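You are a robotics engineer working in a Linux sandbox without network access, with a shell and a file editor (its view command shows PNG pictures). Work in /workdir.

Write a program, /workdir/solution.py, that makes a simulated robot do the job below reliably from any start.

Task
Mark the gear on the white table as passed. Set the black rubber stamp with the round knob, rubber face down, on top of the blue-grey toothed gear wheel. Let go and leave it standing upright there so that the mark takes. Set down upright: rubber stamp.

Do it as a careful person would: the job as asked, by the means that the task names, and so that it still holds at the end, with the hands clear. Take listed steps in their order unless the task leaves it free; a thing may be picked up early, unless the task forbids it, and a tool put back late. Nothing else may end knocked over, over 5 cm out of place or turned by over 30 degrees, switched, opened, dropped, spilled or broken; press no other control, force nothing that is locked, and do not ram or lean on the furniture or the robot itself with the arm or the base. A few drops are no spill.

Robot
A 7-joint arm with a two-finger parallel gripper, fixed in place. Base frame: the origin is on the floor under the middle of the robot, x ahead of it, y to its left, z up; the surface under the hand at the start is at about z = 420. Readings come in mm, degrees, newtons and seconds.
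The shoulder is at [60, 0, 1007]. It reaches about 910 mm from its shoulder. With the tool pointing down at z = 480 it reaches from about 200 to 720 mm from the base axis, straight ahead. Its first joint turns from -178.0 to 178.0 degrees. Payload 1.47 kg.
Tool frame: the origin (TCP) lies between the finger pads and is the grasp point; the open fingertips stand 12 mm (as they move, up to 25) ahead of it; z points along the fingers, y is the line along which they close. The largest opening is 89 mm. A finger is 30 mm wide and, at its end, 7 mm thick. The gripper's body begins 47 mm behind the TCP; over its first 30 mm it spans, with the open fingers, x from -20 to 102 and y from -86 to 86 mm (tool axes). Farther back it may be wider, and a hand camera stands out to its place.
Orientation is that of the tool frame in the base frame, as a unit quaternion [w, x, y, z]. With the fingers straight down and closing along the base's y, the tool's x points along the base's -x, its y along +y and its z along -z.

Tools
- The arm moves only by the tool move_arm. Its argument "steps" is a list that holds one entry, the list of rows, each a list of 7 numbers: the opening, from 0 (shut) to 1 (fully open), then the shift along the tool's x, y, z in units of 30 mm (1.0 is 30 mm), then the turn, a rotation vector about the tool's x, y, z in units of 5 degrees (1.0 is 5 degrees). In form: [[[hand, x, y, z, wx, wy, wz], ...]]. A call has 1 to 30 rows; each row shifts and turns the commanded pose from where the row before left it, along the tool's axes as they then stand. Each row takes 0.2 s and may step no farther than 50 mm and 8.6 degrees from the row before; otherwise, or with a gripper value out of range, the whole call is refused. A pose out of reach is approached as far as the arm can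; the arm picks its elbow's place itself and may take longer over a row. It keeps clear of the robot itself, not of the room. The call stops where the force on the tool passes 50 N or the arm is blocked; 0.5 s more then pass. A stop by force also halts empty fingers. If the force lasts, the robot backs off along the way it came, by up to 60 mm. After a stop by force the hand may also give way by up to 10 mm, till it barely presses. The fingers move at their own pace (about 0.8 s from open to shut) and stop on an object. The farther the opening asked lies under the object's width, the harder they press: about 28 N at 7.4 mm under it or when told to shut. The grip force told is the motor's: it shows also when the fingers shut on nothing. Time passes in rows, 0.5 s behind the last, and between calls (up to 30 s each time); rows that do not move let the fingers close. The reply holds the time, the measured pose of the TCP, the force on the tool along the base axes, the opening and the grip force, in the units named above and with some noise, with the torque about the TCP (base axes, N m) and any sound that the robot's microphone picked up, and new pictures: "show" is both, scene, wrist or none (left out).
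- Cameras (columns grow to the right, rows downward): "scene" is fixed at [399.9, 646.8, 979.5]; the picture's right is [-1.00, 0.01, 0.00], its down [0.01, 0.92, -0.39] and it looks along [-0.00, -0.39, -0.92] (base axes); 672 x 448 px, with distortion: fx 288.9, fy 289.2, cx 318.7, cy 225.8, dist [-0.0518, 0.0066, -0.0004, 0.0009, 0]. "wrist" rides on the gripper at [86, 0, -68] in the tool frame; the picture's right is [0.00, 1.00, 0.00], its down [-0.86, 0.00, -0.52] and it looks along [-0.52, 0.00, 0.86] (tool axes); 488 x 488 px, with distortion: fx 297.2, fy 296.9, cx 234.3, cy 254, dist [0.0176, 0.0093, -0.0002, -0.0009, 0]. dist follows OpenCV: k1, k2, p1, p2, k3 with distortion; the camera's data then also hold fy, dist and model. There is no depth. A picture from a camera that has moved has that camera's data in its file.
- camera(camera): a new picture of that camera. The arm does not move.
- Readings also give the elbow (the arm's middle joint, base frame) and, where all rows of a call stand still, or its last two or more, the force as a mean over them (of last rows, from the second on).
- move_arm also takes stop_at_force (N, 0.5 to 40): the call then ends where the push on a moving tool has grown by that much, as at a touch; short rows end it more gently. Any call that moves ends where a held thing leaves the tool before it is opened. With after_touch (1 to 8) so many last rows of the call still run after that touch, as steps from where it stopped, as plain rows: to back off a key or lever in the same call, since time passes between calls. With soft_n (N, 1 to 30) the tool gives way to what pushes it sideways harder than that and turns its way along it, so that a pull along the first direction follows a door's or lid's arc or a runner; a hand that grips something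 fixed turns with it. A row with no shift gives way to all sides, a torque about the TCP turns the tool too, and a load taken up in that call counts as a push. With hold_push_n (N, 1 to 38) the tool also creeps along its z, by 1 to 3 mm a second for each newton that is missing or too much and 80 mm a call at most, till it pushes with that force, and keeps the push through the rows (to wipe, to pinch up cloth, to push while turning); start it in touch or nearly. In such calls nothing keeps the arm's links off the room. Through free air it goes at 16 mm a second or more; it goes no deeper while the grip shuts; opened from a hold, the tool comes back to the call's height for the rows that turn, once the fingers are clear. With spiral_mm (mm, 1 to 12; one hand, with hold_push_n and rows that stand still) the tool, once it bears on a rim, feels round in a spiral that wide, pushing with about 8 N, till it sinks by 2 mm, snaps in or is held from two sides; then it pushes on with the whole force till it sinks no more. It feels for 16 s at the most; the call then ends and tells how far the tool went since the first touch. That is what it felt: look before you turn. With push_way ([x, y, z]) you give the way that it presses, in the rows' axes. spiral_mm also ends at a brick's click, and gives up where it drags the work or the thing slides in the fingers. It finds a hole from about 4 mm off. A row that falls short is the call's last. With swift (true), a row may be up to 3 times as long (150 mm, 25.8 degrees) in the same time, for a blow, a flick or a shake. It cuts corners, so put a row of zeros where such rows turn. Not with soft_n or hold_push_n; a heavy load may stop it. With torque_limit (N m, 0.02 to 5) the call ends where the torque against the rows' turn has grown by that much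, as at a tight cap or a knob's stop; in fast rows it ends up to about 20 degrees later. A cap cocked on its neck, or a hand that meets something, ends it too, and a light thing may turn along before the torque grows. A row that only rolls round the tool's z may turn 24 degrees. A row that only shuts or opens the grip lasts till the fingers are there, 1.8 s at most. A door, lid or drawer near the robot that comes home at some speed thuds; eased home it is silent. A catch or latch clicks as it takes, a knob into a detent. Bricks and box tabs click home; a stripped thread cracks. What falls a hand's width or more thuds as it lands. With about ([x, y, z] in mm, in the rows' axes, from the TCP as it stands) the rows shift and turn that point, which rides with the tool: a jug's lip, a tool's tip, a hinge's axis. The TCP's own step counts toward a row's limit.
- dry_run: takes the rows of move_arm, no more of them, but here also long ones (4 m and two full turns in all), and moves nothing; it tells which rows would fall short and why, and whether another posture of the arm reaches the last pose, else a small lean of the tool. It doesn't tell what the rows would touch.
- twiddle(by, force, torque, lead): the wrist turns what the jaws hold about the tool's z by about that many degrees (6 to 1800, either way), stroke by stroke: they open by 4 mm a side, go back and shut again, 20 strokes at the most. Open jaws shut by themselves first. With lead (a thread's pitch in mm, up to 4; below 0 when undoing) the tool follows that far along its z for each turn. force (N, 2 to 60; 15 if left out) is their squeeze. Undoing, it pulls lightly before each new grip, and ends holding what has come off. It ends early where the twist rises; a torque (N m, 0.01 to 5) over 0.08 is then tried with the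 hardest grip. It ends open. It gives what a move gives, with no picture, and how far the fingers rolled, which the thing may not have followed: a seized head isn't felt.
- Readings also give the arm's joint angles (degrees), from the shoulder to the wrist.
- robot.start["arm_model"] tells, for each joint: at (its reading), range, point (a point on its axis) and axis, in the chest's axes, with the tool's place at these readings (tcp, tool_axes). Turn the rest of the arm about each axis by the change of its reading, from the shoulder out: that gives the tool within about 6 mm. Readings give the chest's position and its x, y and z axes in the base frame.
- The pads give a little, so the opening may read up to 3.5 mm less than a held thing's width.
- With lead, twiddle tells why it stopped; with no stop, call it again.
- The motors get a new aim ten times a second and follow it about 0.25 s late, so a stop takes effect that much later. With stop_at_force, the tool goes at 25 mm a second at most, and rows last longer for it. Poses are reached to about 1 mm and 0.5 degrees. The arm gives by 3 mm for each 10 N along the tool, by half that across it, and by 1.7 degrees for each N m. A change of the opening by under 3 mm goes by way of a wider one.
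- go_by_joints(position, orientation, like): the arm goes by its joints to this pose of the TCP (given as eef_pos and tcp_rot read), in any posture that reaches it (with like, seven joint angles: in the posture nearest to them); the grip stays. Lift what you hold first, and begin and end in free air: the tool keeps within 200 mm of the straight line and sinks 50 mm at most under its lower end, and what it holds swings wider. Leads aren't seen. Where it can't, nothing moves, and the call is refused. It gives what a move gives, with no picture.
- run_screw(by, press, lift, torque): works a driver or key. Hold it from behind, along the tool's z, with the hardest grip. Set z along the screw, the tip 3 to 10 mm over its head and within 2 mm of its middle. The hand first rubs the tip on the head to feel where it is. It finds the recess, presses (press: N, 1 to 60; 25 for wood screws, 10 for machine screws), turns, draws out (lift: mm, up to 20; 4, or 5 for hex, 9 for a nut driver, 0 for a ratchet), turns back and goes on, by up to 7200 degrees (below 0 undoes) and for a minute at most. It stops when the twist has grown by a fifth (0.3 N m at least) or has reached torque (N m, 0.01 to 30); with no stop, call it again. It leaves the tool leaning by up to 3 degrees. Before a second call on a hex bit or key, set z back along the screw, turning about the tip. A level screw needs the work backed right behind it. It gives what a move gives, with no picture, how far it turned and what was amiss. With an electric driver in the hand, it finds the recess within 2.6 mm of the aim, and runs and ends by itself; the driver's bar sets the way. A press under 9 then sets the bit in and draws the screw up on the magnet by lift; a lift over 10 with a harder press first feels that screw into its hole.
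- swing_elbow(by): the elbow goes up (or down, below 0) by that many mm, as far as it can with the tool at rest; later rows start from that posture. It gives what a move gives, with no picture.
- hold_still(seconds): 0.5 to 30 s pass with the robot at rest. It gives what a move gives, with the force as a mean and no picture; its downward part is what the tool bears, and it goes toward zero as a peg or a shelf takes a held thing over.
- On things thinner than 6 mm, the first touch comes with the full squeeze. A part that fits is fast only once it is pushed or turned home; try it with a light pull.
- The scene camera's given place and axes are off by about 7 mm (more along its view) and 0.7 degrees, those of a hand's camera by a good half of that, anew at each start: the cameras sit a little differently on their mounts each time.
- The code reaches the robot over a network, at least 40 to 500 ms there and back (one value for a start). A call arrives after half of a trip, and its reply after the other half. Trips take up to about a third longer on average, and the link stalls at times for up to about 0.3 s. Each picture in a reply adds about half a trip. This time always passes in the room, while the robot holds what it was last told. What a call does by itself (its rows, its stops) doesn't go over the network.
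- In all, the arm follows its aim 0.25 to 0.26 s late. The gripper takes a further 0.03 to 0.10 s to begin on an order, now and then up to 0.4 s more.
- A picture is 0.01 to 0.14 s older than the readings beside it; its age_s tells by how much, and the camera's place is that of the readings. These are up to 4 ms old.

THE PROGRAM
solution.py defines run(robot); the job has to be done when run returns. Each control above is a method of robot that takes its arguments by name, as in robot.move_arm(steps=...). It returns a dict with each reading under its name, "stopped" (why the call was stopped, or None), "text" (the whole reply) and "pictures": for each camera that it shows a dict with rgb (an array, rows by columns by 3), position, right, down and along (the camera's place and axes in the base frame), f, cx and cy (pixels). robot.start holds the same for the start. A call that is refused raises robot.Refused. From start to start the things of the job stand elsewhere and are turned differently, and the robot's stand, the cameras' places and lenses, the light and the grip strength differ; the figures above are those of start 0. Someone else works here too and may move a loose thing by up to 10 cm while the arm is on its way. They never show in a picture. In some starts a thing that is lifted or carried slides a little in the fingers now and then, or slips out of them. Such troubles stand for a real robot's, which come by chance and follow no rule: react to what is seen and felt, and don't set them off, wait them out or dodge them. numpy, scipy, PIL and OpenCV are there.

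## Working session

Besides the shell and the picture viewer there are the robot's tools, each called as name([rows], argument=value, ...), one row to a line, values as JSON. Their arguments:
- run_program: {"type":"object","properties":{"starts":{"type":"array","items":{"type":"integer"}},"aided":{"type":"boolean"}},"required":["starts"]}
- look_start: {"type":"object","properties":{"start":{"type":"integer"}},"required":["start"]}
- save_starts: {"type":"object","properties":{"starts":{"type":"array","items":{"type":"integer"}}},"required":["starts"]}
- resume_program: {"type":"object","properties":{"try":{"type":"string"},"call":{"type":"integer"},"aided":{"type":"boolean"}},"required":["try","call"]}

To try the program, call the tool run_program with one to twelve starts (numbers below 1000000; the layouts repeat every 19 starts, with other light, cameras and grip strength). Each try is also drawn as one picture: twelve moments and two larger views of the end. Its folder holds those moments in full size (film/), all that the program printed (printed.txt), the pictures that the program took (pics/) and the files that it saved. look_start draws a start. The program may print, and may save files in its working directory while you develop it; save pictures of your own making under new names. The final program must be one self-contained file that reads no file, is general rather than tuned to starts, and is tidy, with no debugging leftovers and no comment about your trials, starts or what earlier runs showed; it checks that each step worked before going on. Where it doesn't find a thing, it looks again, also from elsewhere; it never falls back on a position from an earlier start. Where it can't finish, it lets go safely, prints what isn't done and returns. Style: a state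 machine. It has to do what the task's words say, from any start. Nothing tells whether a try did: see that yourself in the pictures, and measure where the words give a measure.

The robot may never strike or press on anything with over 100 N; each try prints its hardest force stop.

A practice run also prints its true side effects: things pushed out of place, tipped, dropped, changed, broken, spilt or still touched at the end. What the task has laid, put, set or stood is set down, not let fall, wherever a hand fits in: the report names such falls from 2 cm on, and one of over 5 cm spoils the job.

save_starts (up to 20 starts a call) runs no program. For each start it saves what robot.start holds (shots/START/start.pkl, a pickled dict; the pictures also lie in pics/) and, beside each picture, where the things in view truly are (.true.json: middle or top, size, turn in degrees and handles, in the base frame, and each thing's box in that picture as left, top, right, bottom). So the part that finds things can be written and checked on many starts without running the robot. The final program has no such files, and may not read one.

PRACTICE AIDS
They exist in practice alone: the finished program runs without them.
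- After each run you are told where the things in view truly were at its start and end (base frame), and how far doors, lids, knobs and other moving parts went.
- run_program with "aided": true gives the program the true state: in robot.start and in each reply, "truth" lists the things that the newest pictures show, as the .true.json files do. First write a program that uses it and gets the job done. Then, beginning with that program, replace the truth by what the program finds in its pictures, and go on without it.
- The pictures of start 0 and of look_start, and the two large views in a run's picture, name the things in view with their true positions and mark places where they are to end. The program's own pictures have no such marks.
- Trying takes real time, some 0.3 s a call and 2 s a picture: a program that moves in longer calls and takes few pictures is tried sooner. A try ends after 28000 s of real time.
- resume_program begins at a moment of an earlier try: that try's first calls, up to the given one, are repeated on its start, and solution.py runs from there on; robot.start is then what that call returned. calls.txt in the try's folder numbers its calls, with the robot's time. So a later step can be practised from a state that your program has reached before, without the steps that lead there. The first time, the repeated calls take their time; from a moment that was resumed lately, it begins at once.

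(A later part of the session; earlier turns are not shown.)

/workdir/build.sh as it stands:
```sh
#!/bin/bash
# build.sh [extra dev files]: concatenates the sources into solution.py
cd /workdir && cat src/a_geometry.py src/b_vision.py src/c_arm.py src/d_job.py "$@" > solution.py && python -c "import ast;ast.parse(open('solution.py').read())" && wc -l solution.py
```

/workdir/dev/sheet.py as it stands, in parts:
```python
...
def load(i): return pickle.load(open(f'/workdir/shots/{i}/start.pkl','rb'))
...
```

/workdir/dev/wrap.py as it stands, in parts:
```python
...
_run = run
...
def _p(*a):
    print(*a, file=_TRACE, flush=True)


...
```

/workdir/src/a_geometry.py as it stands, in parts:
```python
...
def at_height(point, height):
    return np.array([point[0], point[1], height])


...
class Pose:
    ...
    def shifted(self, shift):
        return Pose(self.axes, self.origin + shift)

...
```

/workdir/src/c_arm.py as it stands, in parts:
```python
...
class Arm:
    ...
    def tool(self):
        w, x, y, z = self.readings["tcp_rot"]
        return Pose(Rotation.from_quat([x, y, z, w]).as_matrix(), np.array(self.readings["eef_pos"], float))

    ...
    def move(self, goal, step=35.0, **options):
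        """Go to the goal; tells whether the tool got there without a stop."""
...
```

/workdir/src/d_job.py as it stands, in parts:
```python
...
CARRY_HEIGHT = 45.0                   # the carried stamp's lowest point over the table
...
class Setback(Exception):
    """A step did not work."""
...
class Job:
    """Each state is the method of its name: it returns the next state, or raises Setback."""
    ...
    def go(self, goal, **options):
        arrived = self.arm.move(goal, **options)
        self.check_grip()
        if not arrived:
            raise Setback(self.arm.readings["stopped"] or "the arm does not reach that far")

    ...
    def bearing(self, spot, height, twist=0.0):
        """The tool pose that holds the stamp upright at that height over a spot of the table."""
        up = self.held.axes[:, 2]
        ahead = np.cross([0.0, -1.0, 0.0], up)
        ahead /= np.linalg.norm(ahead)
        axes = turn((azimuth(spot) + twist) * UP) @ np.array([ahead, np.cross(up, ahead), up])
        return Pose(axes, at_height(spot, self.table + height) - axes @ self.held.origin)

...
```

```bash
cd /workdir && cut -c1-220 runs/008_start13/trace.txt; echo; cut -c1-220 runs/008_start14/trace.txt; echo;  cut -c1-220 runs/008_start15/trace.txt
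```

```text
SURVEY
   0.8 1 w [398 336 734] w 88.8 0.0 F [0.7, 0.3, -0.6] q [  43   26    2  127   -2   28 -134] ('S', [318.0, 379.0, 459.0], -168.0, 0) ('G', [297.0, 604.0, 433.0])   
       find_gear [298.7 601.8 430.4] yaw 0 tilt 0.0 h0.43 m0.00 b1.93 0.1s 
       find_stamp [320.6 376.3 458.7] yaw 12 tilt 0.4 h1.00 m0.00 b1.26 0.9s 
INSPECT_GEAR
   5.7 16 n [298 601 601] w 88.8 0.1 F [0.4, 0.3, 0.4] q [ 81  69 -16  75  26  36  -9] ('S', [318.0, 379.0, 459.0], -168.0, 0) ('G', [297.0, 604.0, 433.0])   
   6.5 1 w [298 601 601] w 88.8 0.1 F [-0.2, 0.3, 0.4] q [ 81  69 -16  75  26  36  -9] ('S', [318.0, 379.0, 459.0], -168.0, 0) ('G', [297.0, 604.0, 433.0])   
       find_gear [294.4 602.4 432.9] yaw 0 tilt 0.0 h1.00 m0.00 b1.63 0.1s 
INSPECT_STAMP
   8.7 7 n [321 377 600] w 88.8 0.1 F [-0.2, -0.5, -0.7] q [ 72  48 -12 121  40  14 -24] ('S', [318.0, 379.0, 459.0], -168.0, 0) ('G', [297.0, 604.0, 433.0])   
   9.5 1 w [321 376 599] w 88.8 0.0 F [0.3, -0.4, -0.2] q [ 73  48 -12 121  39  14 -24] ('S', [318.0, 379.0, 459.0], -168.0, 0) ('G', [297.0, 604.0, 433.0])   
       find_stamp [316.2 378.7 458.9] yaw 12 tilt 0.6 h1.00 m0.00 b1.31 0.0s 
DESCEND
   10.8 2 n [317 379 592] w 88.8 0.1 F [-0.5, -0.1, 0.9] q [ 58  50   6 127  46 -10 -34] ('S', [318.0, 379.0, 459.0], -168.0, 0) ('G', [297.0, 604.0, 433.0])   
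   13.7 6 n [315 379 536] w 88.8 0.0 F [-0.4, 0.2, 0.5] q [ 53  61  11 120  41 -17 -34] ('S', [318.0, 379.0, 459.0], -168.0, 0) ('G', [297.0, 604.0, 433.0])   
   14.5 1 w [315 379 537] w 88.8 0.0 F [0.3, 0.6, -0.4] q [ 53  61  11 121  41 -17 -34] ('S', [318.0, 379.0, 459.0], -168.0, 0) ('G', [297.0, 604.0, 433.0])   
       find_stamp [317.3 379.  459. ] yaw 12 tilt 0.7 h1.00 m0.00 b1.33 0.0s 
   17.4 6 n [317 380 482] w 88.8 0.0 F [-0.6, 0.3, -0.1] q [ 52  71  11 112  38 -19 -34] ('S', [318.0, 379.0, 459.0], -168.0, 0) ('G', [297.0, 604.0, 433.0])   
   18.2 1 w [317 380 482] w 88.8 0.1 F [0.0, 0.0, 0.9] q [ 52  71  11 112  38 -19 -34] ('S', [318.0, 379.0, 459.0], -168.0, 0) ('G', [297.0, 604.0, 433.0])   
       find_stamp [318.2 379.1 459.4] yaw 13 tilt 0.8 h0.98 m0.00 b1.43 0.0s 
GRIP
   20.1 3 n [317 380 482] w 31.1 27.6 F [-0.6, -0.7, 0.2] q [ 51  71  12 112  38 -19 -34] ('S', [317.0, 380.0, 459.0], -168.0, 0) ('G', [297.0, 604.0, 433.0])   
LIFT
   21.5 4 n [317 380 527] w 31.1 27.8 F [0.4, 1.0, 0.3] q [ 53  63  11 119  40 -17 -33] ('S', [317.0, 380.0, 500.0], -170.0, 1) ('G', [297.0, 604.0, 433.0])   
CARRY
   25.2 15 n [294 600 528] w 30.4 27.4 F [0.7, -0.2, -0.5] q [ 82  78 -14  76  36  18 -16] ('S', [295.0, 601.0, 503.0], -159.0, 0) ('G', [297.0, 604.0, 433.0])   
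ALIGN
   26.0 1 w [294 600 528] w 30.4 28.6 F [1.6, -0.5, -0.7] q [ 82  78 -14  76  36  18 -17] ('S', [295.0, 601.0, 504.0], -160.0, 0) ('G', [297.0, 604.0, 433.0])   
       follow_held_stamp [294.8 601.2 505.1] yaw 26 tilt 0.1 h0.36 m0.03 b1.49 0.2s 
       find_gear [295.8 602.9 433.7] yaw -0 tilt 0.0 h0.63 m0.01 b1.59 0.1s 
SET_DOWN
   29.4 16 n [294 602 509] w 30.4 27.7 F [0.2, -0.9, -1.3] q [ 82  82 -14  72  35  18 -16] ('S', [295.0, 602.0, 485.0], -160.0, 0) ('G', [297.0, 604.0, 433.0]) stopped in row 13: the force on the tool changed by as much 
   30.2 1 w [295 601 509] w 30.4 27.7 F [-0.8, 0.0, -0.6] q [ 81  82 -14  72  35  17 -16] ('S', [295.0, 601.0, 485.0], -160.0, 0) ('G', [297.0, 604.0, 433.0])   
       follow_held_stamp [295.1 601.8 486.6] yaw 26 tilt 0.1 h0.38 m0.00 b1.52 0.1s 
       find_gear [296.  603.1 433.8] yaw -0 tilt 0.0 h0.64 m0.01 b1.60 0.1s 
   32.2 3 n [294 601 510] w 89.0 0.1 F [0.3, 0.2, -0.3] q [ 81  82 -14  72  35  18 -16] ('S', [294.0, 601.0, 485.0], -160.0, 0) ('G', [297.0, 604.0, 433.0])   
   34.0 5 n [294 601 600] w 89.0 0.0 F [-0.5, -0.1, 0.4] q [ 83  66 -15  86  34  20 -16] ('S', [294.0, 601.0, 485.0], -160.0, 0) ('G', [297.0, 604.0, 433.0])   
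VERIFY
   35.0 2 n [297 602 599] w 89.0 0.1 F [-0.3, 0.0, -0.5] q [ 83  70 -19  74  29  37 -11] ('S', [294.0, 601.0, 485.0], -160.0, 0) ('G', [297.0, 604.0, 433.0])   
   36.6 5 n [297 603 599] w 89.0 0.0 F [0.6, 0.1, -0.2] q [ 83  70 -19  74  29  37 -11] ('S', [294.0, 601.0, 485.0], -160.0, 0) ('G', [297.0, 604.0, 433.0])   
   37.4 1 w [297 603 599] w 89.0 0.1 F [0.1, 0.8, -0.7] q [ 83  70 -19  74  29  37 -11] ('S', [294.0, 601.0, 485.0], -160.0, 0) ('G', [297.0, 604.0, 433.0])   
       find_gear [294.8 602.4 432.5] yaw 0 tilt 0.0 h0.86 m0.00 b1.63 0.1s 
       find_stamp [293.  600.1 484.6] yaw 21 tilt 0.4 h0.96 m0.00 b1.38 0.0s 
WITHDRAW
   39.1 4 n [295 602 710] w 89.0 0.1 F [0.4, 0.1, 0.0] q [ 86  55 -23  83  27  44 -10] ('S', [294.0, 601.0, 485.0], -160.0, 0) ('G', [297.0, 604.0, 433.0])   

SURVEY
   0.8 1 w [360 156 725] w 88.9 0.1 F [-0.3, -0.4, -0.1] q [   0   12   24  155  -19   15 -139] ('S', [689.0, 225.0, 459.0], -112.0, 0) ('G', [342.0, 445.0, 433.0])   
       find_gear None 0.0s
       find_stamp [692.1 225.6 456.7] yaw -112 tilt 1.1 h0.95 m0.03 b1.43 0.9s 
   2.6 1 s [360 156 724] w 88.9 0.1 F [0.8, -1.0, -0.8] q [   0   12   24  155  -19   15 -139] ('S', [689.0, 225.0, 459.0], -112.0, 0) ('G', [342.0, 445.0, 433.0])   
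       find_gear [323.5 465.9 430.2] yaw -0 tilt 0.0 h1.00 m0.00 b1.96 0.1s 
INSPECT_GEAR
   6.8 17 n [324 467 600] w 88.9 0.1 F [-0.2, 0.1, 0.5] q [ 68  54  -6 106  13  21  -4] ('S', [689.0, 225.0, 459.0], -112.0, 0) ('G', [342.0, 445.0, 433.0])   
   7.6 1 w [324 466 600] w 88.9 0.1 F [-0.5, 0.3, 0.0] q [ 68  54  -6 106  13  21  -4] ('S', [689.0, 225.0, 459.0], -112.0, 0) ('G', [342.0, 445.0, 433.0])   
       find_gear [342.7 443.4 431.9] yaw -0 tilt 0.0 h1.00 m0.00 b1.66 0.1s 
INSPECT_STAMP
   12.1 15 n [692 225 598] w 88.9 0.1 F [0.1, 0.5, -1.0] q [ 28  68  -8  82  22  14 -12] ('S', [689.0, 225.0, 459.0], -112.0, 0) ('G', [342.0, 445.0, 433.0])   
   13.7 1 w [693 224 598] w 88.9 0.1 F [-0.1, -0.6, 0.3] q [ 27  68  -8  82  22  14 -13] ('S', [689.0, 225.0, 459.0], -112.0, 0) ('G', [342.0, 445.0, 433.0])   
       find_stamp [689.8 224.3 458.7] yaw -112 tilt 0.1 h1.00 m0.00 b1.34 0.0s 
DESCEND
   14.8 1 n [688 224 591] w 88.9 0.0 F [0.6, 0.0, 0.3] q [ 27  68  -8  83  22  13 -13] ('S', [689.0, 225.0, 459.0], -112.0, 0) ('G', [342.0, 445.0, 433.0])   
   17.5 6 n [690 224 536] w 88.9 0.0 F [0.1, -0.2, 0.4] q [ 26  78  -7  74  21  12 -12] ('S', [689.0, 225.0, 459.0], -112.0, 0) ('G', [342.0, 445.0, 433.0])   
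   18.3 1 w [690 224 536] w 88.9 0.1 F [-0.2, 0.6, -1.0] q [ 26  78  -7  74  21  12 -12] ('S', [689.0, 225.0, 459.0], -112.0, 0) ('G', [342.0, 445.0, 433.0])   
       find_stamp [690.1 224.4 459.1] yaw -112 tilt 0.6 h1.00 m0.00 b1.37 0.0s 
   21.2 6 n [689 224 482] w 88.9 0.0 F [-0.1, -0.4, -0.3] q [ 26  89  -7  62  20  13 -10] ('S', [689.0, 225.0, 459.0], -112.0, 0) ('G', [342.0, 445.0, 433.0])   
   21.9 1 w [688 225 482] w 88.9 0.0 F [0.8, -0.2, 0.2] q [ 26  89  -7  62  20  13 -10] ('S', [689.0, 225.0, 459.0], -112.0, 0) ('G', [342.0, 445.0, 433.0])   
       find_stamp [689.3 224.7 458.8] yaw 68 tilt 0.2 h1.00 m0.00 b1.50 0.0s 
GRIP
   24.0 3 n [688 225 482] w 30.7 27.9 F [-0.6, 0.7, 0.2] q [ 26  89  -7  62  20  13 -10] ('S', [689.0, 225.0, 459.0], -112.0, 0) ('G', [342.0, 445.0, 433.0])   
LIFT
   25.4 4 n [688 224 526] w 30.7 28.3 F [0.2, 0.2, -0.1] q [ 26  80  -6  72  20  12 -11] ('S', [689.0, 225.0, 503.0], -112.0, 0) ('G', [342.0, 445.0, 433.0])   
CARRY
   31.9 29 n [343 441 527] w 30.7 28.0 F [-0.6, 0.1, -1.5] q [ 58  66   3 111  18 -13 -11] ('S', [343.0, 441.0, 504.0], -77.0, 0) ('G', [342.0, 445.0, 433.0])   
ALIGN
   32.7 1 w [343 441 527] w 30.7 27.9 F [0.2, 0.5, 0.2] q [ 58  66   3 111  18 -13 -11] ('S', [343.0, 441.0, 504.0], -77.0, 0) ('G', [342.0, 445.0, 433.0])   
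       follow_held_stamp [343.6 441.8 503.6] yaw 102 tilt 0.2 h0.29 m0.02 b1.53 0.2s 
       find_gear [341.9 444.2 433.3] yaw -0 tilt 0.0 h0.60 m0.01 b1.60 0.1s 
   33.8 1 n [341 444 526] w 30.7 27.9 F [0.2, -0.3, -0.4] q [ 59  66   2 111  18 -13 -11] ('S', [341.0, 444.0, 503.0], -77.0, 0) ('G', [342.0, 445.0, 433.0])   
   34.6 1 w [341 444 526] w 30.7 28.1 F [0.0, 1.1, -1.3] q [ 59  66   2 111  18 -13 -11] ('S', [341.0, 444.0, 503.0], -77.0, 0) ('G', [342.0, 445.0, 433.0])   
       follow_held_stamp [341.4 444.2 502.6] yaw 102 tilt 0.2 h0.32 m0.02 b1.53 0.2s 
       find_gear [341.9 444.2 433.2] yaw 0 tilt 0.0 h0.59 m0.02 b1.62 0.1s 
SET_DOWN
   37.9 15 n [340 444 508] w 30.7 28.7 F [0.2, -0.8, 0.9] q [ 59  69   3 108  17 -14 -11] ('S', [340.0, 444.0, 485.0], -77.0, 0) ('G', [342.0, 445.0, 433.0]) stopped in row 12: the force on the tool changed by as much   
   38.7 1 w [340 444 508] w 30.7 28.3 F [1.0, 0.8, -1.1] q [ 59  69   3 108  17 -14 -11] ('S', [341.0, 444.0, 485.0], -77.0, 0) ('G', [342.0, 445.0, 433.0])   
       follow_held_stamp [341.  445.  485.1] yaw 102 tilt 0.2 h0.43 m0.02 b1.53 0.2s 
       find_gear [342.  444.1 433.3] yaw 0 tilt 0.0 h0.60 m0.01 b1.62 0.1s 
   40.8 3 n [340 444 508] w 88.8 0.1 F [0.1, 0.5, 0.2] q [ 59  69   3 108  17 -14 -11] ('S', [340.0, 444.0, 485.0], -77.0, 0) ('G', [342.0, 445.0, 433.0])   
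   42.6 5 n [339 444 597] w 88.8 0.1 F [0.2, 0.3, -0.5] q [ 61  53   1 120  19  -9 -10] ('S', [340.0, 444.0, 485.0], -77.0, 0) ('G', [342.0, 445.0, 433.0])   
VERIFY
   43.8 3 n [343 444 599] w 88.8 0.0 F [-0.6, -0.3, -1.1] q [ 66  53  -8 108  17  20  -6] ('S', [340.0, 444.0, 485.0], -77.0, 0) ('G', [342.0, 445.0, 433.0])   
   45.4 5 n [344 444 599] w 88.8 0.0 F [0.0, 0.4, 0.6] q [ 66  53  -8 108  17  20  -6] ('S', [340.0, 444.0, 485.0], -77.0, 0) ('G', [342.0, 445.0, 433.0])   
   46.2 1 w [344 444 599] w 88.8 0.0 F [0.3, -0.1, 0.3] q [ 66  53  -8 108  17  20  -6] ('S', [340.0, 444.0, 485.0], -77.0, 0) ('G', [342.0, 445.0, 433.0])   
       find_gear [342.3 443.3 431.9] yaw 0 tilt 0.0 h0.87 m0.00 b1.64 0.1s 
       find_stamp [341.4 443.8 484.4] yaw 103 tilt 0.3 h0.93 m0.00 b1.40 0.0s 
WITHDRAW
   47.9 4 n [344 443 711] w 88.8 0.1 F [0.6, -0.5, -0.4] q [ 69  36 -12 114  13  31  -4] ('S', [340.0, 444.0, 485.0], -77.0, 0) ('G', [342.0, 445.0, 433.0])   

SURVEY
   0.9 1 w [ -6 483 662] w 88.9 0.1 F [0.9, 0.2, -0.6] q [ 94  38   4 122  -7  20 -77] ('S', [491.0, 278.0, 459.0], -155.0, 0) ('G', [219.0, 578.0, 433.0])   
       find_gear [221.8 577.8 432.1] yaw -0 tilt 0.0 h1.00 m0.00 b1.66 0.0s 
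       find_stamp [489.2 275.6 459.8] yaw -153 tilt 0.3 h0.82 m0.01 b1.34 0.8s 
INSPECT_GEAR
   5.8 15 n [220 578 602] w 88.9 0.2 F [0.4, -0.2, 0.0] q [ 88  62 -15  88  25  33  -9] ('S', [491.0, 278.0, 459.0], -155.0, 0) ('G', [219.0, 578.0, 433.0])   
   6.8 1 w [221 577 602] w 88.9 0.1 F [0.9, 0.0, -0.1] q [ 88  63 -15  88  25  33  -9] ('S', [491.0, 278.0, 459.0], -155.0, 0) ('G', [219.0, 578.0, 433.0])   
       find_gear [218.6 577.8 433.1] yaw 0 tilt 0.0 h1.00 m0.00 b1.67 0.1s 
INSPECT_STAMP
   10.5 13 n [491 276 597] w 88.9 0.0 F [-0.5, -0.4, -0.4] q [ 54  55 -18 109  41  23 -26] ('S', [491.0, 278.0, 459.0], -155.0, 0) ('G', [219.0, 578.0, 433.0])   
   11.5 1 w [492 275 597] w 88.9 0.1 F [-0.3, 1.1, 0.0] q [ 54  55 -18 109  41  23 -26] ('S', [491.0, 278.0, 459.0], -155.0, 0) ('G', [219.0, 578.0, 433.0])   
       find_stamp [490.7 277.8 458.3] yaw -155 tilt 0.5 h1.00 m0.00 b1.41 0.0s 
DESCEND
   13.0 1 n [490 278 592] w 88.9 0.0 F [-0.9, 0.0, -0.4] q [ 54  55 -18 109  41  22 -25] ('S', [491.0, 278.0, 459.0], -155.0, 0) ('G', [219.0, 578.0, 433.0])   
   16.0 6 n [490 278 536] w 88.9 0.1 F [0.6, -0.2, 0.7] q [ 50  64 -14 102  43  19 -26] ('S', [491.0, 278.0, 459.0], -155.0, 0) ('G', [219.0, 578.0, 433.0])   
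   17.0 1 w [490 278 537] w 88.9 0.0 F [0.0, -0.5, 1.4] q [ 50  64 -14 102  43  19 -26] ('S', [491.0, 278.0, 459.0], -155.0, 0) ('G', [219.0, 578.0, 433.0])   
       find_stamp [491.3 277.9 459.2] yaw -155 tilt 0.4 h1.00 m0.00 b1.46 0.0s 
   20.2 6 n [491 279 483] w 88.9 0.1 F [1.0, -0.7, 0.0] q [ 48  73 -12  94  42  17 -26] ('S', [491.0, 278.0, 459.0], -155.0, 0) ('G', [219.0, 578.0, 433.0])   
   21.2 1 w [491 279 483] w 88.9 0.1 F [0.3, 0.0, -0.3] q [ 48  73 -12  94  42  17 -26] ('S', [491.0, 278.0, 459.0], -155.0, 0) ('G', [219.0, 578.0, 433.0])   
       find_stamp [492.3 278.2 459.6] yaw -155 tilt 0.3 h1.00 m0.00 b1.57 0.0s 
GRIP
   23.6 3 n [491 279 483] w 31.1 27.9 F [0.1, 0.5, 1.2] q [ 48  73 -12  94  42  17 -26] ('S', [491.0, 279.0, 459.0], -155.0, 1) ('G', [219.0, 578.0, 433.0])   
LIFT
   25.2 4 n [492 279 528] w 31.1 28.2 F [-0.8, 0.6, 0.0] q [ 50  66 -14 101  43  19 -26] ('S', [492.0, 279.0, 504.0], -155.0, 1) ('G', [219.0, 578.0, 433.0])   
CARRY
   31.8 27 n [218 575 525] w 31.1 27.6 F [0.1, 0.5, -0.4] q [ 87  75 -14  78  27  30 -10] ('S', [219.0, 575.0, 501.0], -115.0, 2) ('G', [219.0, 578.0, 433.0])   
ALIGN
   32.8 1 w [218 576 526] w 31.1 27.4 F [-0.2, 0.2, -0.9] q [ 87  75 -14  78  27  30 -10] ('S', [219.0, 575.0, 502.0], -115.0, 2) ('G', [219.0, 578.0, 433.0])   
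       follow_held_stamp [218.2 576.2 502. ] yaw -116 tilt 0.4 h0.44 m0.00 b1.61 0.1s 
       find_gear [218.9 578.  433.9] yaw 0 tilt 0.0 h0.71 m0.01 b1.80 0.1s 
SET_DOWN
   36.1 14 n [218 577 510] w 31.1 27.7 F [0.0, 0.0, 0.0] q [ 87  78 -14  76  27  30  -9] ('S', [219.0, 576.0, 485.0], -115.0, 2) ('G', [219.0, 578.0, 433.0]) stopped in row 11: the force on the tool changed by as much   
   37.1 1 w [218 576 510] w 31.1 27.9 F [-1.5, 0.4, 0.0] q [ 87  78 -14  76  27  30  -9] ('S', [219.0, 575.0, 485.0], -115.0, 2) ('G', [219.0, 578.0, 433.0])   
       follow_held_stamp [218.3 576.  485.7] yaw -116 tilt 0.4 h0.42 m0.00 b1.62 0.2s 
       find_gear [218.8 578.1 434.1] yaw 0 tilt 0.0 h0.70 m0.00 b1.85 0.1s 
   39.5 3 n [218 576 510] w 88.7 0.1 F [-0.5, -0.9, 0.1] q [ 87  78 -14  76  27  30  -9] ('S', [220.0, 575.0, 485.0], -115.0, 0) ('G', [219.0, 578.0, 433.0])   
   41.5 5 n [218 576 598] w 88.7 0.1 F [-0.4, 0.4, -0.1] q [ 89  63 -16  88  25  33  -9] ('S', [220.0, 575.0, 485.0], -115.0, 0) ('G', [219.0, 578.0, 433.0])   
VERIFY
   42.5 1 n [219 579 600] w 88.7 0.0 F [-0.5, -0.4, -0.2] q [ 88  63 -15  87  25  33 -10] ('S', [220.0, 575.0, 485.0], -115.0, 0) ('G', [219.0, 578.0, 433.0])   
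   44.3 5 n [220 578 600] w 88.7 0.1 F [0.4, -0.2, -0.5] q [ 88  63 -15  87  25  33 -10] ('S', [220.0, 575.0, 485.0], -115.0, 0) ('G', [219.0, 578.0, 433.0])   
   45.3 1 w [220 578 600] w 88.7 0.0 F [0.3, -0.1, 0.2] q [ 88  63 -15  87  25  33 -10] ('S', [220.0, 575.0, 485.0], -115.0, 0) ('G', [219.0, 578.0, 433.0])   
       find_gear [218.7 578.1 433.3] yaw -0 tilt 0.0 h0.86 m0.00 b1.70 0.1s 
       find_stamp [219.2 574.7 484.5] yaw -116 tilt 0.7 h0.95 m0.00 b1.46 0.0s 
WITHDRAW
   47.4 4 n [218 577 710] w 88.7 0.1 F [0.3, 0.1, -0.6] q [ 92  48 -20  95  23  41  -9] ('S', [220.0, 575.0, 485.0], -115.0, 0) ('G', [219.0, 578.0, 433.0])   
```

View /workdir/runs/008_start13/film.png

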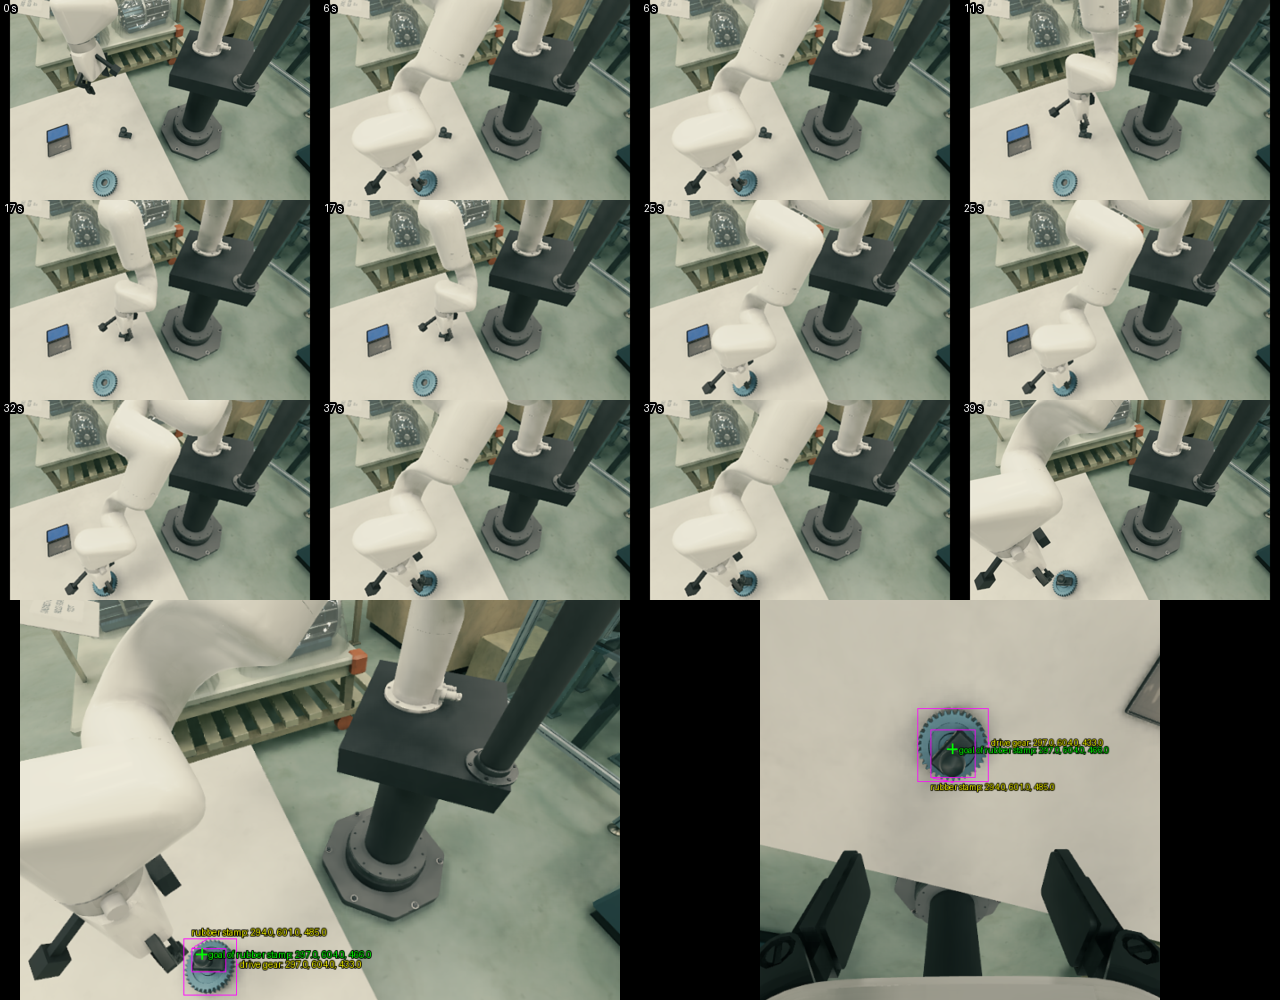

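run_program(starts=[17,18,19,20,21,22,23,24,25,26,27,28], aided=true)

```text
start 17: the program ran to its end; ended at 54 s after 26 calls; force stops 0; side effects: none; picture: runs/009_start17/film.png
truly, at the start (base frame, mm): rubber stamp middle [634.0, -24.0, 459.0], turned -112.0 degrees; drive gear middle [392.0, 554.0, 433.0], turned 118.0 degrees; ink pad middle [609.0, 227.0, 428.0], turned 45.0 degrees
truly, at the end (base frame, mm): rubber stamp middle [392.0, 554.0, 485.0], turned -54.0 degrees; drive gear middle [392.0, 554.0, 433.0], turned 118.0 degrees
Done: the stamp stands upright on the gear.

start 18: the program ran to its end; ended at 47 s after 25 calls; force stops 0; side effects: none; picture: runs/009_start18/film.png
truly, at the start (base frame, mm): rubber stamp middle [289.0, 370.0, 459.0], turned -53.0 degrees; drive gear middle [103.0, 522.0, 433.0], turned -25.0 degrees; ink pad middle [492.0, 498.0, 428.0], turned 45.0 degrees
truly, at the end (base frame, mm): rubber stamp middle [103.0, 521.0, 485.0], turned -27.0 degrees; drive gear middle [103.0, 522.0, 433.0], turned -25.0 degrees
Done: the stamp stands upright on the gear.

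start 19: the program ran to its end; ended at 62 s after 28 calls; force stops 0; side effects: none; picture: runs/009_start19/film.png
truly, at the start (base frame, mm): rubber stamp middle [570.0, 151.0, 459.0], turned 155.0 degrees; drive gear middle [204.0, 651.0, 433.0], turned 159.0 degrees; ink pad middle [637.0, 467.0, 428.0], turned 45.0 degrees
truly, at the end (base frame, mm): rubber stamp middle [205.0, 654.0, 485.0], turned -148.0 degrees; drive gear middle [204.0, 651.0, 433.0], turned 159.0 degrees
Done: the stamp stands upright on the gear.

start 20: the program ran to its end; ended at 49 s after 25 calls; force stops 0; side effects: none; picture: runs/009_start20/film.png
truly, at the start (base frame, mm): rubber stamp middle [417.0, -141.0, 459.0], turned 66.0 degrees; drive gear middle [674.0, 17.0, 433.0], turned 13.0 degrees; ink pad middle [550.0, -184.0, 428.0], turned 0.0 degrees
truly, at the end (base frame, mm): rubber stamp middle [674.0, 17.0, 485.0], turned 81.0 degrees; drive gear middle [674.0, 17.0, 433.0], turned 13.0 degrees; ink pad middle [550.0, -184.0, 428.0], turned 0.0 degrees
Done: the stamp stands upright on the gear.

start 21: the program ran to its end; ended at 68 s after 40 calls; force stops 0; side effects: none; picture: runs/009_start21/film.png
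truly, at the start (base frame, mm): rubber stamp middle [506.0, 295.0, 459.0], turned 74.0 degrees; drive gear middle [148.0, 514.0, 433.0], turned -15.0 degrees; ink pad middle [518.0, 490.0, 428.0], turned 45.0 degrees
truly, at the end (base frame, mm): rubber stamp middle [149.0, 512.0, 485.0], turned 133.0 degrees; drive gear middle [148.0, 514.0, 433.0], turned -15.0 degrees
CARRY: the stamp has slipped out of the fingers
Done: the stamp stands upright on the gear.

start 22: the program ran to its end; ended at 57 s after 37 calls; force stops 0; side effects: none; picture: runs/009_start22/film.png
truly, at the start (base frame, mm): rubber stamp middle [433.0, 594.0, 459.0], turned 33.0 degrees; drive gear middle [266.0, 496.0, 433.0], turned 85.0 degrees
truly, at the end (base frame, mm): rubber stamp middle [265.0, 496.0, 485.0], turned 45.0 degrees; drive gear middle [266.0, 496.0, 433.0], turned 85.0 degrees; ink pad middle [550.0, 510.0, 428.0], turned 45.0 degrees
LIFT: the stamp has slipped out of the fingers
Done: the stamp stands upright on the gear.

start 23: the program ran to its end; ended at 46 s after 25 calls; force stops 0; side effects: none; picture: runs/009_start23/film.png
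truly, at the start (base frame, mm): rubber stamp middle [455.0, 292.0, 459.0], turned 28.0 degrees; drive gear middle [400.0, 486.0, 433.0], turned 18.0 degrees; ink pad middle [687.0, 302.0, 428.0], turned 45.0 degrees
truly, at the end (base frame, mm): rubber stamp middle [400.0, 486.0, 485.0], turned 46.0 degrees; drive gear middle [400.0, 486.0, 433.0], turned 18.0 degrees
Done: the stamp stands upright on the gear.

start 24: the program ran to its end; ended at 47 s after 25 calls; force stops 0; side effects: none; picture: runs/009_start24/film.png
truly, at the start (base frame, mm): rubber stamp middle [388.0, 189.0, 459.0], turned 68.0 degrees; drive gear middle [115.0, 438.0, 433.0], turned -37.0 degrees
truly, at the end (base frame, mm): rubber stamp middle [113.0, 437.0, 485.0], turned 117.0 degrees; drive gear middle [115.0, 438.0, 433.0], turned -37.0 degrees
Done: the stamp stands upright on the gear.

start 25: the program ran to its end; ended at 54 s after 26 calls; force stops 0; side effects: none; picture: runs/009_start25/film.png
truly, at the start (base frame, mm): rubber stamp middle [427.0, 71.0, 459.0], turned -129.0 degrees; drive gear middle [481.0, 484.0, 433.0], turned 79.0 degrees; ink pad middle [750.0, 169.0, 428.0], turned 45.0 degrees
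truly, at the end (base frame, mm): rubber stamp middle [480.0, 483.0, 485.0], turned -93.0 degrees; drive gear middle [481.0, 484.0, 433.0], turned 79.0 degrees
Done: the stamp stands upright on the gear.

start 26: the program ran to its end; ended at 50 s after 24 calls; force stops 0; side effects: none; picture: runs/009_start26/film.png
truly, at the start (base frame, mm): rubber stamp middle [274.0, 263.0, 459.0], turned 21.0 degrees; drive gear middle [173.0, 530.0, 433.0], turned -88.0 degrees
truly, at the end (base frame, mm): rubber stamp middle [173.0, 530.0, 485.0], turned 56.0 degrees; drive gear middle [173.0, 530.0, 433.0], turned -88.0 degrees
Done: the stamp stands upright on the gear.

start 27: the program ran to its end; ended at 44 s after 25 calls; force stops 0; side effects: none; picture: runs/009_start27/film.png
truly, at the start (base frame, mm): rubber stamp middle [530.0, -26.0, 459.0], turned -49.0 degrees; drive gear middle [441.0, 321.0, 433.0], turned 87.0 degrees
truly, at the end (base frame, mm): rubber stamp middle [442.0, 320.0, 485.0], turned -9.0 degrees; drive gear middle [441.0, 321.0, 433.0], turned 87.0 degrees; ink pad middle [715.0, 275.0, 428.0], turned 45.0 degrees
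Done: the stamp stands upright on the gear.

start 28: the program ran to its end; ended at 45 s after 24 calls; force stops 0; side effects: none; picture: runs/009_start28/film.png
truly, at the start (base frame, mm): rubber stamp middle [475.0, 336.0, 459.0], turned 123.0 degrees; drive gear middle [463.0, 519.0, 433.0], turned 1.0 degrees; ink pad middle [716.0, 404.0, 428.0], turned 45.0 degrees
truly, at the end (base frame, mm): rubber stamp middle [464.0, 520.0, 485.0], turned 136.0 degrees; drive gear middle [463.0, 519.0, 433.0], turned 1.0 degrees; ink pad middle [716.0, 404.0, 428.0], turned 45.0 degrees
Done: the stamp stands upright on the gear.
```

```bash
cd /workdir && cat > dev/summ.py <<'E'
import sys,glob,re,pickle,numpy as np
for d in sorted(sum([glob.glob(f'/workdir/runs/{a}_*') for a in sys.argv[1:]],[])):
    try: L=pickle.load(open(d+'/log.pkl','rb'))
    except Exception as e: print(d,'no log'); continue
    T={}; moved=[]; slides=[]; ref=None
    for r in L:
        now={t['name']:t for t in r.get('truth',[])}
        for n,t in now.items():
            if n in T and n!='rubber stamp' and np.linalg.norm(np.subtract(t['centre'],T[n]['centre']))>2: moved.append((n[:5],r['state'],np.subtract(t['centre'],T[n]['centre'])[:2].tolist()))
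            if n in T and n=='rubber stamp' and r['grip_width']>80 and r['state'] in('inspect_gear','inspect_stamp','descend','survey','verify') and np.linalg.norm(np.subtract(t['centre'],T[n]['centre']))>3: moved.append(('stamp',r['state'],np.subtract(t['centre'],T[n]['centre']).tolist()))
        T.update(now); s=now.get('rubber stamp')
        if s and r['gripper_force']>8 and r['grip_width']>8:
            rel=np.array(s['centre'])-r['eef_pos']
            if r['state']=='grip': ref=rel
            elif ref is not None and r['state'] in('align','set_down') and r.get('pictures') and (np.linalg.norm(rel-ref)>4.5 or s['tilt']>3): slides.append(((rel-ref).round().tolist(),s['tilt'],r['grip_width']))
    tr=open(d+'/trace.txt').read()
    mh={k:min([float(x) for x in re.findall(k+r' \[.*? h([\d.]+)',tr)[1:]] or [9]) for k in('find_gear','find_stamp')}
    s,g=T.get('rubber stamp'),T.get('drive gear')
    print(d[14:],s and g and (np.subtract(s['centre'],g['centre']).tolist(),s['tilt']),'minhits',list(mh.values()),'None',tr.count('None'),'SLID',tr.count('SLID'),'SHORT',tr.count('SHORT'),[x[11:60] for x in re.findall('!! .*',tr)],moved or '',slides[:2] or '')
E
python dev/summ.py 008 009; sed -n '/^GRIP/,/^DESCEND/p' runs/009_start21/trace.txt | cut -c1-200 | head -24; sed -n '/^GRIP/,/^DESCEND/p' runs/009_start22/trace.txt | cut -c1-200 | head -20
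```

```text
008_start13 ([-3.0, -3.0, 52.0], 0) minhits [0.63, 0.96] None 0 SLID 0 SHORT 0 []  
008_start14 ([-2.0, -1.0, 52.0], 0) minhits [0.59, 0.93] None 1 SLID 0 SHORT 0 [] [('empty', 'inspect_stamp', [226.0, -226.0]), ('empty', 'carry', [-226.0, 226.0]), ('empty', 'set_down', [226.0, -226.0]), ('empty', 'set_down', [-226.0, 226.0])] 
008_start15 ([1.0, -3.0, 52.0], 0) minhits [0.7, 0.95] None 0 SLID 0 SHORT 0 []  
009_start17 ([0.0, 0.0, 52.0], 0) minhits [0.61, 0.92] None 1 SLID 0 SHORT 0 []  
009_start18 ([0.0, -1.0, 52.0], 0) minhits [0.68, 0.81] None 1 SLID 0 SHORT 0 []  
009_start19 ([1.0, 3.0, 52.0], 0) minhits [0.6, 0.89] None 1 SLID 0 SHORT 0 []  
009_start20 ([0.0, 0.0, 52.0], 0) minhits [0.61, 0.94] None 1 SLID 0 SHORT 0 []  
009_start21 ([1.0, -2.0, 52.0], 0) minhits [0.68, 0.86] None 1 SLID 0 SHORT 0 ["'the stamp has slipped out of the fingers')"]  
009_start22 ([-1.0, 0.0, 52.0], 0) minhits [0.58, 0.95] None 0 SLID 0 SHORT 0 ["'the stamp has slipped out of the fingers')"]  
009_start23 ([0.0, 0.0, 52.0], 0) minhits [0.67, 0.94] None 1 SLID 0 SHORT 0 []  
009_start24 ([-2.0, -1.0, 52.0], 0) minhits [0.69, 0.76] None 1 SLID 0 SHORT 0 []  
009_start25 ([-1.0, -1.0, 52.0], 0) minhits [0.61, 0.93] None 1 SLID 0 SHORT 0 []  
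009_start26 ([0.0, 0.0, 52.0], 0) minhits [0.69, 0.78] None 0 SLID 0 SHORT 0 [] [('empty', 'descend', [227.0, -226.0]), ('empty', 'lift', [-227.0, 226.0]), ('empty', 'carry', [-226.0, 226.0])] 
009_start27 ([1.0, -1.0, 52.0], 0) minhits [0.68, 0.82] None 1 SLID 1 SHORT 0 []  [([0.0, -0.0, -5.0], 0, 30.6), ([-1.0, -0.0, -5.0], 0, 30.6)]
009_start28 ([1.0, 1.0, 52.0], 0) minhits [0.58, 0.85] None 0 SLID 0 SHORT 0 [] [('empty', 'descend', [226.0, -226.0]), ('empty', 'carry', [-226.0, 226.0])] 
GRIP
   23.2 3 n [505 294 483] w 30.3 28.1 F [-0.3, -1.0, 0.7] q [37 73 -2 92  9 15 -2] ('S', [506.0, 294.0, 459.0], 74.0, 0) ('G', [148.0, 514.0, 433.0])   
LIFT
   24.8 4 n [505 294 528] w 30.3 28.2 F [-0.3, 0.5, 0.0] q [37 65 -3 98  9 16 -2] ('S', [506.0, 294.0, 504.0], 74.0, 0) ('G', [148.0, 514.0, 433.0])   
CARRY
   30.0 29 n [258 483 527] w 0.0 22.4 F [-1.8, -0.3, 0.6] q [ 69  64  -1 102   4  14   4] ('S', [313.0, 489.0, 459.0], 116.0, 0) ('G', [148.0, 514.0, 433.0]) stopped in row 23: the held thing left the
!! Setback('the stamp has slipped out of the fingers')
RECOVER
   31.1 2 n [260 482 527] w 0.0 22.7 F [0.3, -0.7, 0.4] q [ 69  64  -1 102   4  14   4] ('S', [313.0, 489.0, 459.0], 116.0, 0) ('G', [148.0, 514.0, 433.0])   
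   33.1 3 n [260 482 527] w 89.0 0.0 F [-0.3, -0.8, -0.6] q [ 69  64  -1 102   4  14   4] ('S', [313.0, 489.0, 459.0], 116.0, 0) ('G', [148.0, 514.0, 433.0])   
   34.8 4 n [260 481 601] w 89.0 0.0 F [-0.7, 0.3, -0.6] q [ 69  52  -2 110   3  18   4] ('S', [313.0, 489.0, 459.0], 116.0, 0) ('G', [148.0, 514.0, 433.0])   
INSPECT_STAMP
   35.6 1 n [260 483 599] w 89.0 0.1 F [0.2, 0.1, -0.1] q [ 69  52  -2 109   3  18   4] ('S', [313.0, 489.0, 459.0], 116.0, 0) ('G', [148.0, 514.0, 433.0])   
   36.5 1 w [260 483 599] w 89.0 0.0 F [0.9, 0.1, -0.1] q [ 69  52  -2 109   3  18   4] ('S', [313.0, 489.0, 459.0], 116.0, 0) ('G', [148.0, 514.0, 433.0])   
       find_stamp [312.7 488.4 459.1] yaw 116 tilt 0.1 h1.00 m0.00 b1.29 0.9s 
DESCEND
GRIP
   48.2 3 n [313 489 483] w 31.3 27.7 F [-0.1, 0.5, 1.2] q [64 75 -1 87  3 18  3] ('S', [313.0, 489.0, 459.0], 116.0, 0) ('G', [148.0, 514.0, 433.0])   
LIFT
   49.7 4 n [313 488 526] w 31.3 28.2 F [0.2, -1.0, -0.3] q [64 67 -1 94  3 19  3] ('S', [313.0, 488.0, 501.0], 116.0, 0) ('G', [148.0, 514.0, 433.0])   
CARRY
   52.7 11 n [148 514 530] w 31.3 27.9 F [-0.5, -0.6, -0.6] q [ 80  64   0 102  -1  14   7] ('S', [148.0, 513.0, 506.0], 133.0, 0) ('G', [148.0, 514.0, 433.0])   
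ALIGN
   53.5 1 w [148 514 530] w 31.3 28.5 F [-0.3, 0.6, -0.3] q [ 80  64   0 102  -1  14   7] ('S', [148.0, 513.0, 506.0], 133.0, 0) ('G', [148.0, 514.0, 433.0])   
GRIP
   20.1 3 n [433 594 484] w 31.4 28.0 F [0.1, -1.2, 0.4] q [ 68  98 -17  47  34  20 -12] ('S', [433.0, 594.0, 459.0], 33.0, 0) ('G', [266.0, 496.0, 433.0])   
LIFT
   21.5 4 n [433 594 526] w 0.2 18.2 F [-0.8, 0.6, -0.3] q [ 71  88 -18  59  39  19 -17] ('S', [433.0, 594.0, 459.0], 38.0, 0) ('G', [266.0, 496.0, 433.0])   
!! Setback('the stamp has slipped out of the fingers')
RECOVER
   22.3 2 n [434 594 527] w 0.2 20.8 F [-0.3, -0.7, -0.1] q [ 70  88 -18  59  39  19 -17] ('S', [433.0, 594.0, 459.0], 38.0, 0) ('G', [266.0, 496.0, 433.0]) stopped in row 1: the held thing left the t
   24.3 3 n [434 594 527] w 88.9 0.1 F [1.0, 0.1, 0.0] q [ 70  88 -18  59  39  19 -17] ('S', [433.0, 594.0, 459.0], 38.0, 0) ('G', [266.0, 496.0, 433.0])   
   25.9 4 n [435 592 600] w 88.9 0.1 F [-0.1, 0.4, 0.8] q [ 72  74 -18  73  39  19 -20] ('S', [433.0, 594.0, 459.0], 38.0, 0) ('G', [266.0, 496.0, 433.0])   
INSPECT_STAMP
   26.6 1 n [435 595 600] w 88.9 0.1 F [-0.9, -0.7, -0.3] q [ 73  74 -18  72  39  20 -18] ('S', [433.0, 594.0, 459.0], 38.0, 0) ('G', [266.0, 496.0, 433.0])   
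   27.4 1 w [435 595 601] w 88.9 0.0 F [0.3, -0.8, 0.4] q [ 73  74 -18  72  39  20 -18] ('S', [433.0, 594.0, 459.0], 38.0, 0) ('G', [266.0, 496.0, 433.0])   
       find_stamp [434.1 595.7 466.3] yaw -142 tilt 2.0 h0.95 m0.05 b1.25 0.0s 
DESCEND
GRIP
   38.1 3 n [434 595 484] w 30.4 27.7 F [-0.7, 0.0, 0.0] q [ 68  98 -18  46  35  20 -12] ('S', [433.0, 594.0, 459.0], 38.0, 0) ('G', [266.0, 496.0, 433.0])   
LIFT
   39.6 4 n [434 595 529] w 30.4 27.8 F [0.3, 0.6, -0.3] q [ 71  88 -18  59  40  19 -17] ('S', [433.0, 594.0, 504.0], 38.0, 0) ('G', [266.0, 496.0, 433.0])   
CARRY
   42.9 13 n [267 496 528] w 30.4 28.1 F [1.1, -0.3, -0.1] q [ 64  68  11 106  40 -18 -36] ('S', [266.0, 495.0, 504.0], 45.0, 1) ('G', [266.0, 496.0, 433.0])   
```

```bash
cd /workdir && python - <<'E'
import pickle
L=pickle.load(open('runs/009_start26/log.pkl','rb'))
print({t['name'] for r in L for t in r.get('truth',[])})
print([t for r in L for t in r.get('truth',[]) if t['name'].startswith('empty')][:2])
E
cat > dev/scn_drop.py <<'E'


def _dev_run(robot):
    rng = np.random.default_rng(int(abs(robot.start['pictures']['scene']['position'][0]) * 1000))
    def once(self):
        Job.carry = carry
        goal = self.bearing(self.gear.origin, CARRY_HEIGHT)
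        d = rng.uniform(22, 72)
        u = at_height(self.arm.tool.origin - goal.origin, 0); u /= np.linalg.norm(u)
        _p('DEV DROP at', d)
        self.go(goal.shifted(u * (d + 12)), step=16)
        self.arm.opening = 0.6
        self.arm.move(goal.shifted(u * (d - 14)), step=14)
        raise Setback('dev drop')
    carry = Job.carry
    Job.carry = once
    _run(robot)
E
sed -i "s/if n in T and n!='rubber stamp' and/if n in T and n in('drive gear','ink pad') and/" dev/summ.py
./build.sh dev/wrap.py dev/scn_drop.py
```

```text
{'drive gear', 'empty crate', 'ink pad', 'rubber stamp'}
[{'name': 'empty crate', 'centre': [325.0, 495.0, 200.0], 'size': [400.0, 300.0, 200.0], 'yaw': 45.0, 'tilt': 0, 'foot_top_z': [100.0, 300.0]}, {'name': 'empty crate', 'centre': [325.0, 495.0, 200.0], 'size': [400.0, 300.0, 200.0], 'yaw': 45.0, 'tilt': 0, 'foot_top_z': [100.0, 300.0]}]
927 solution.py
```

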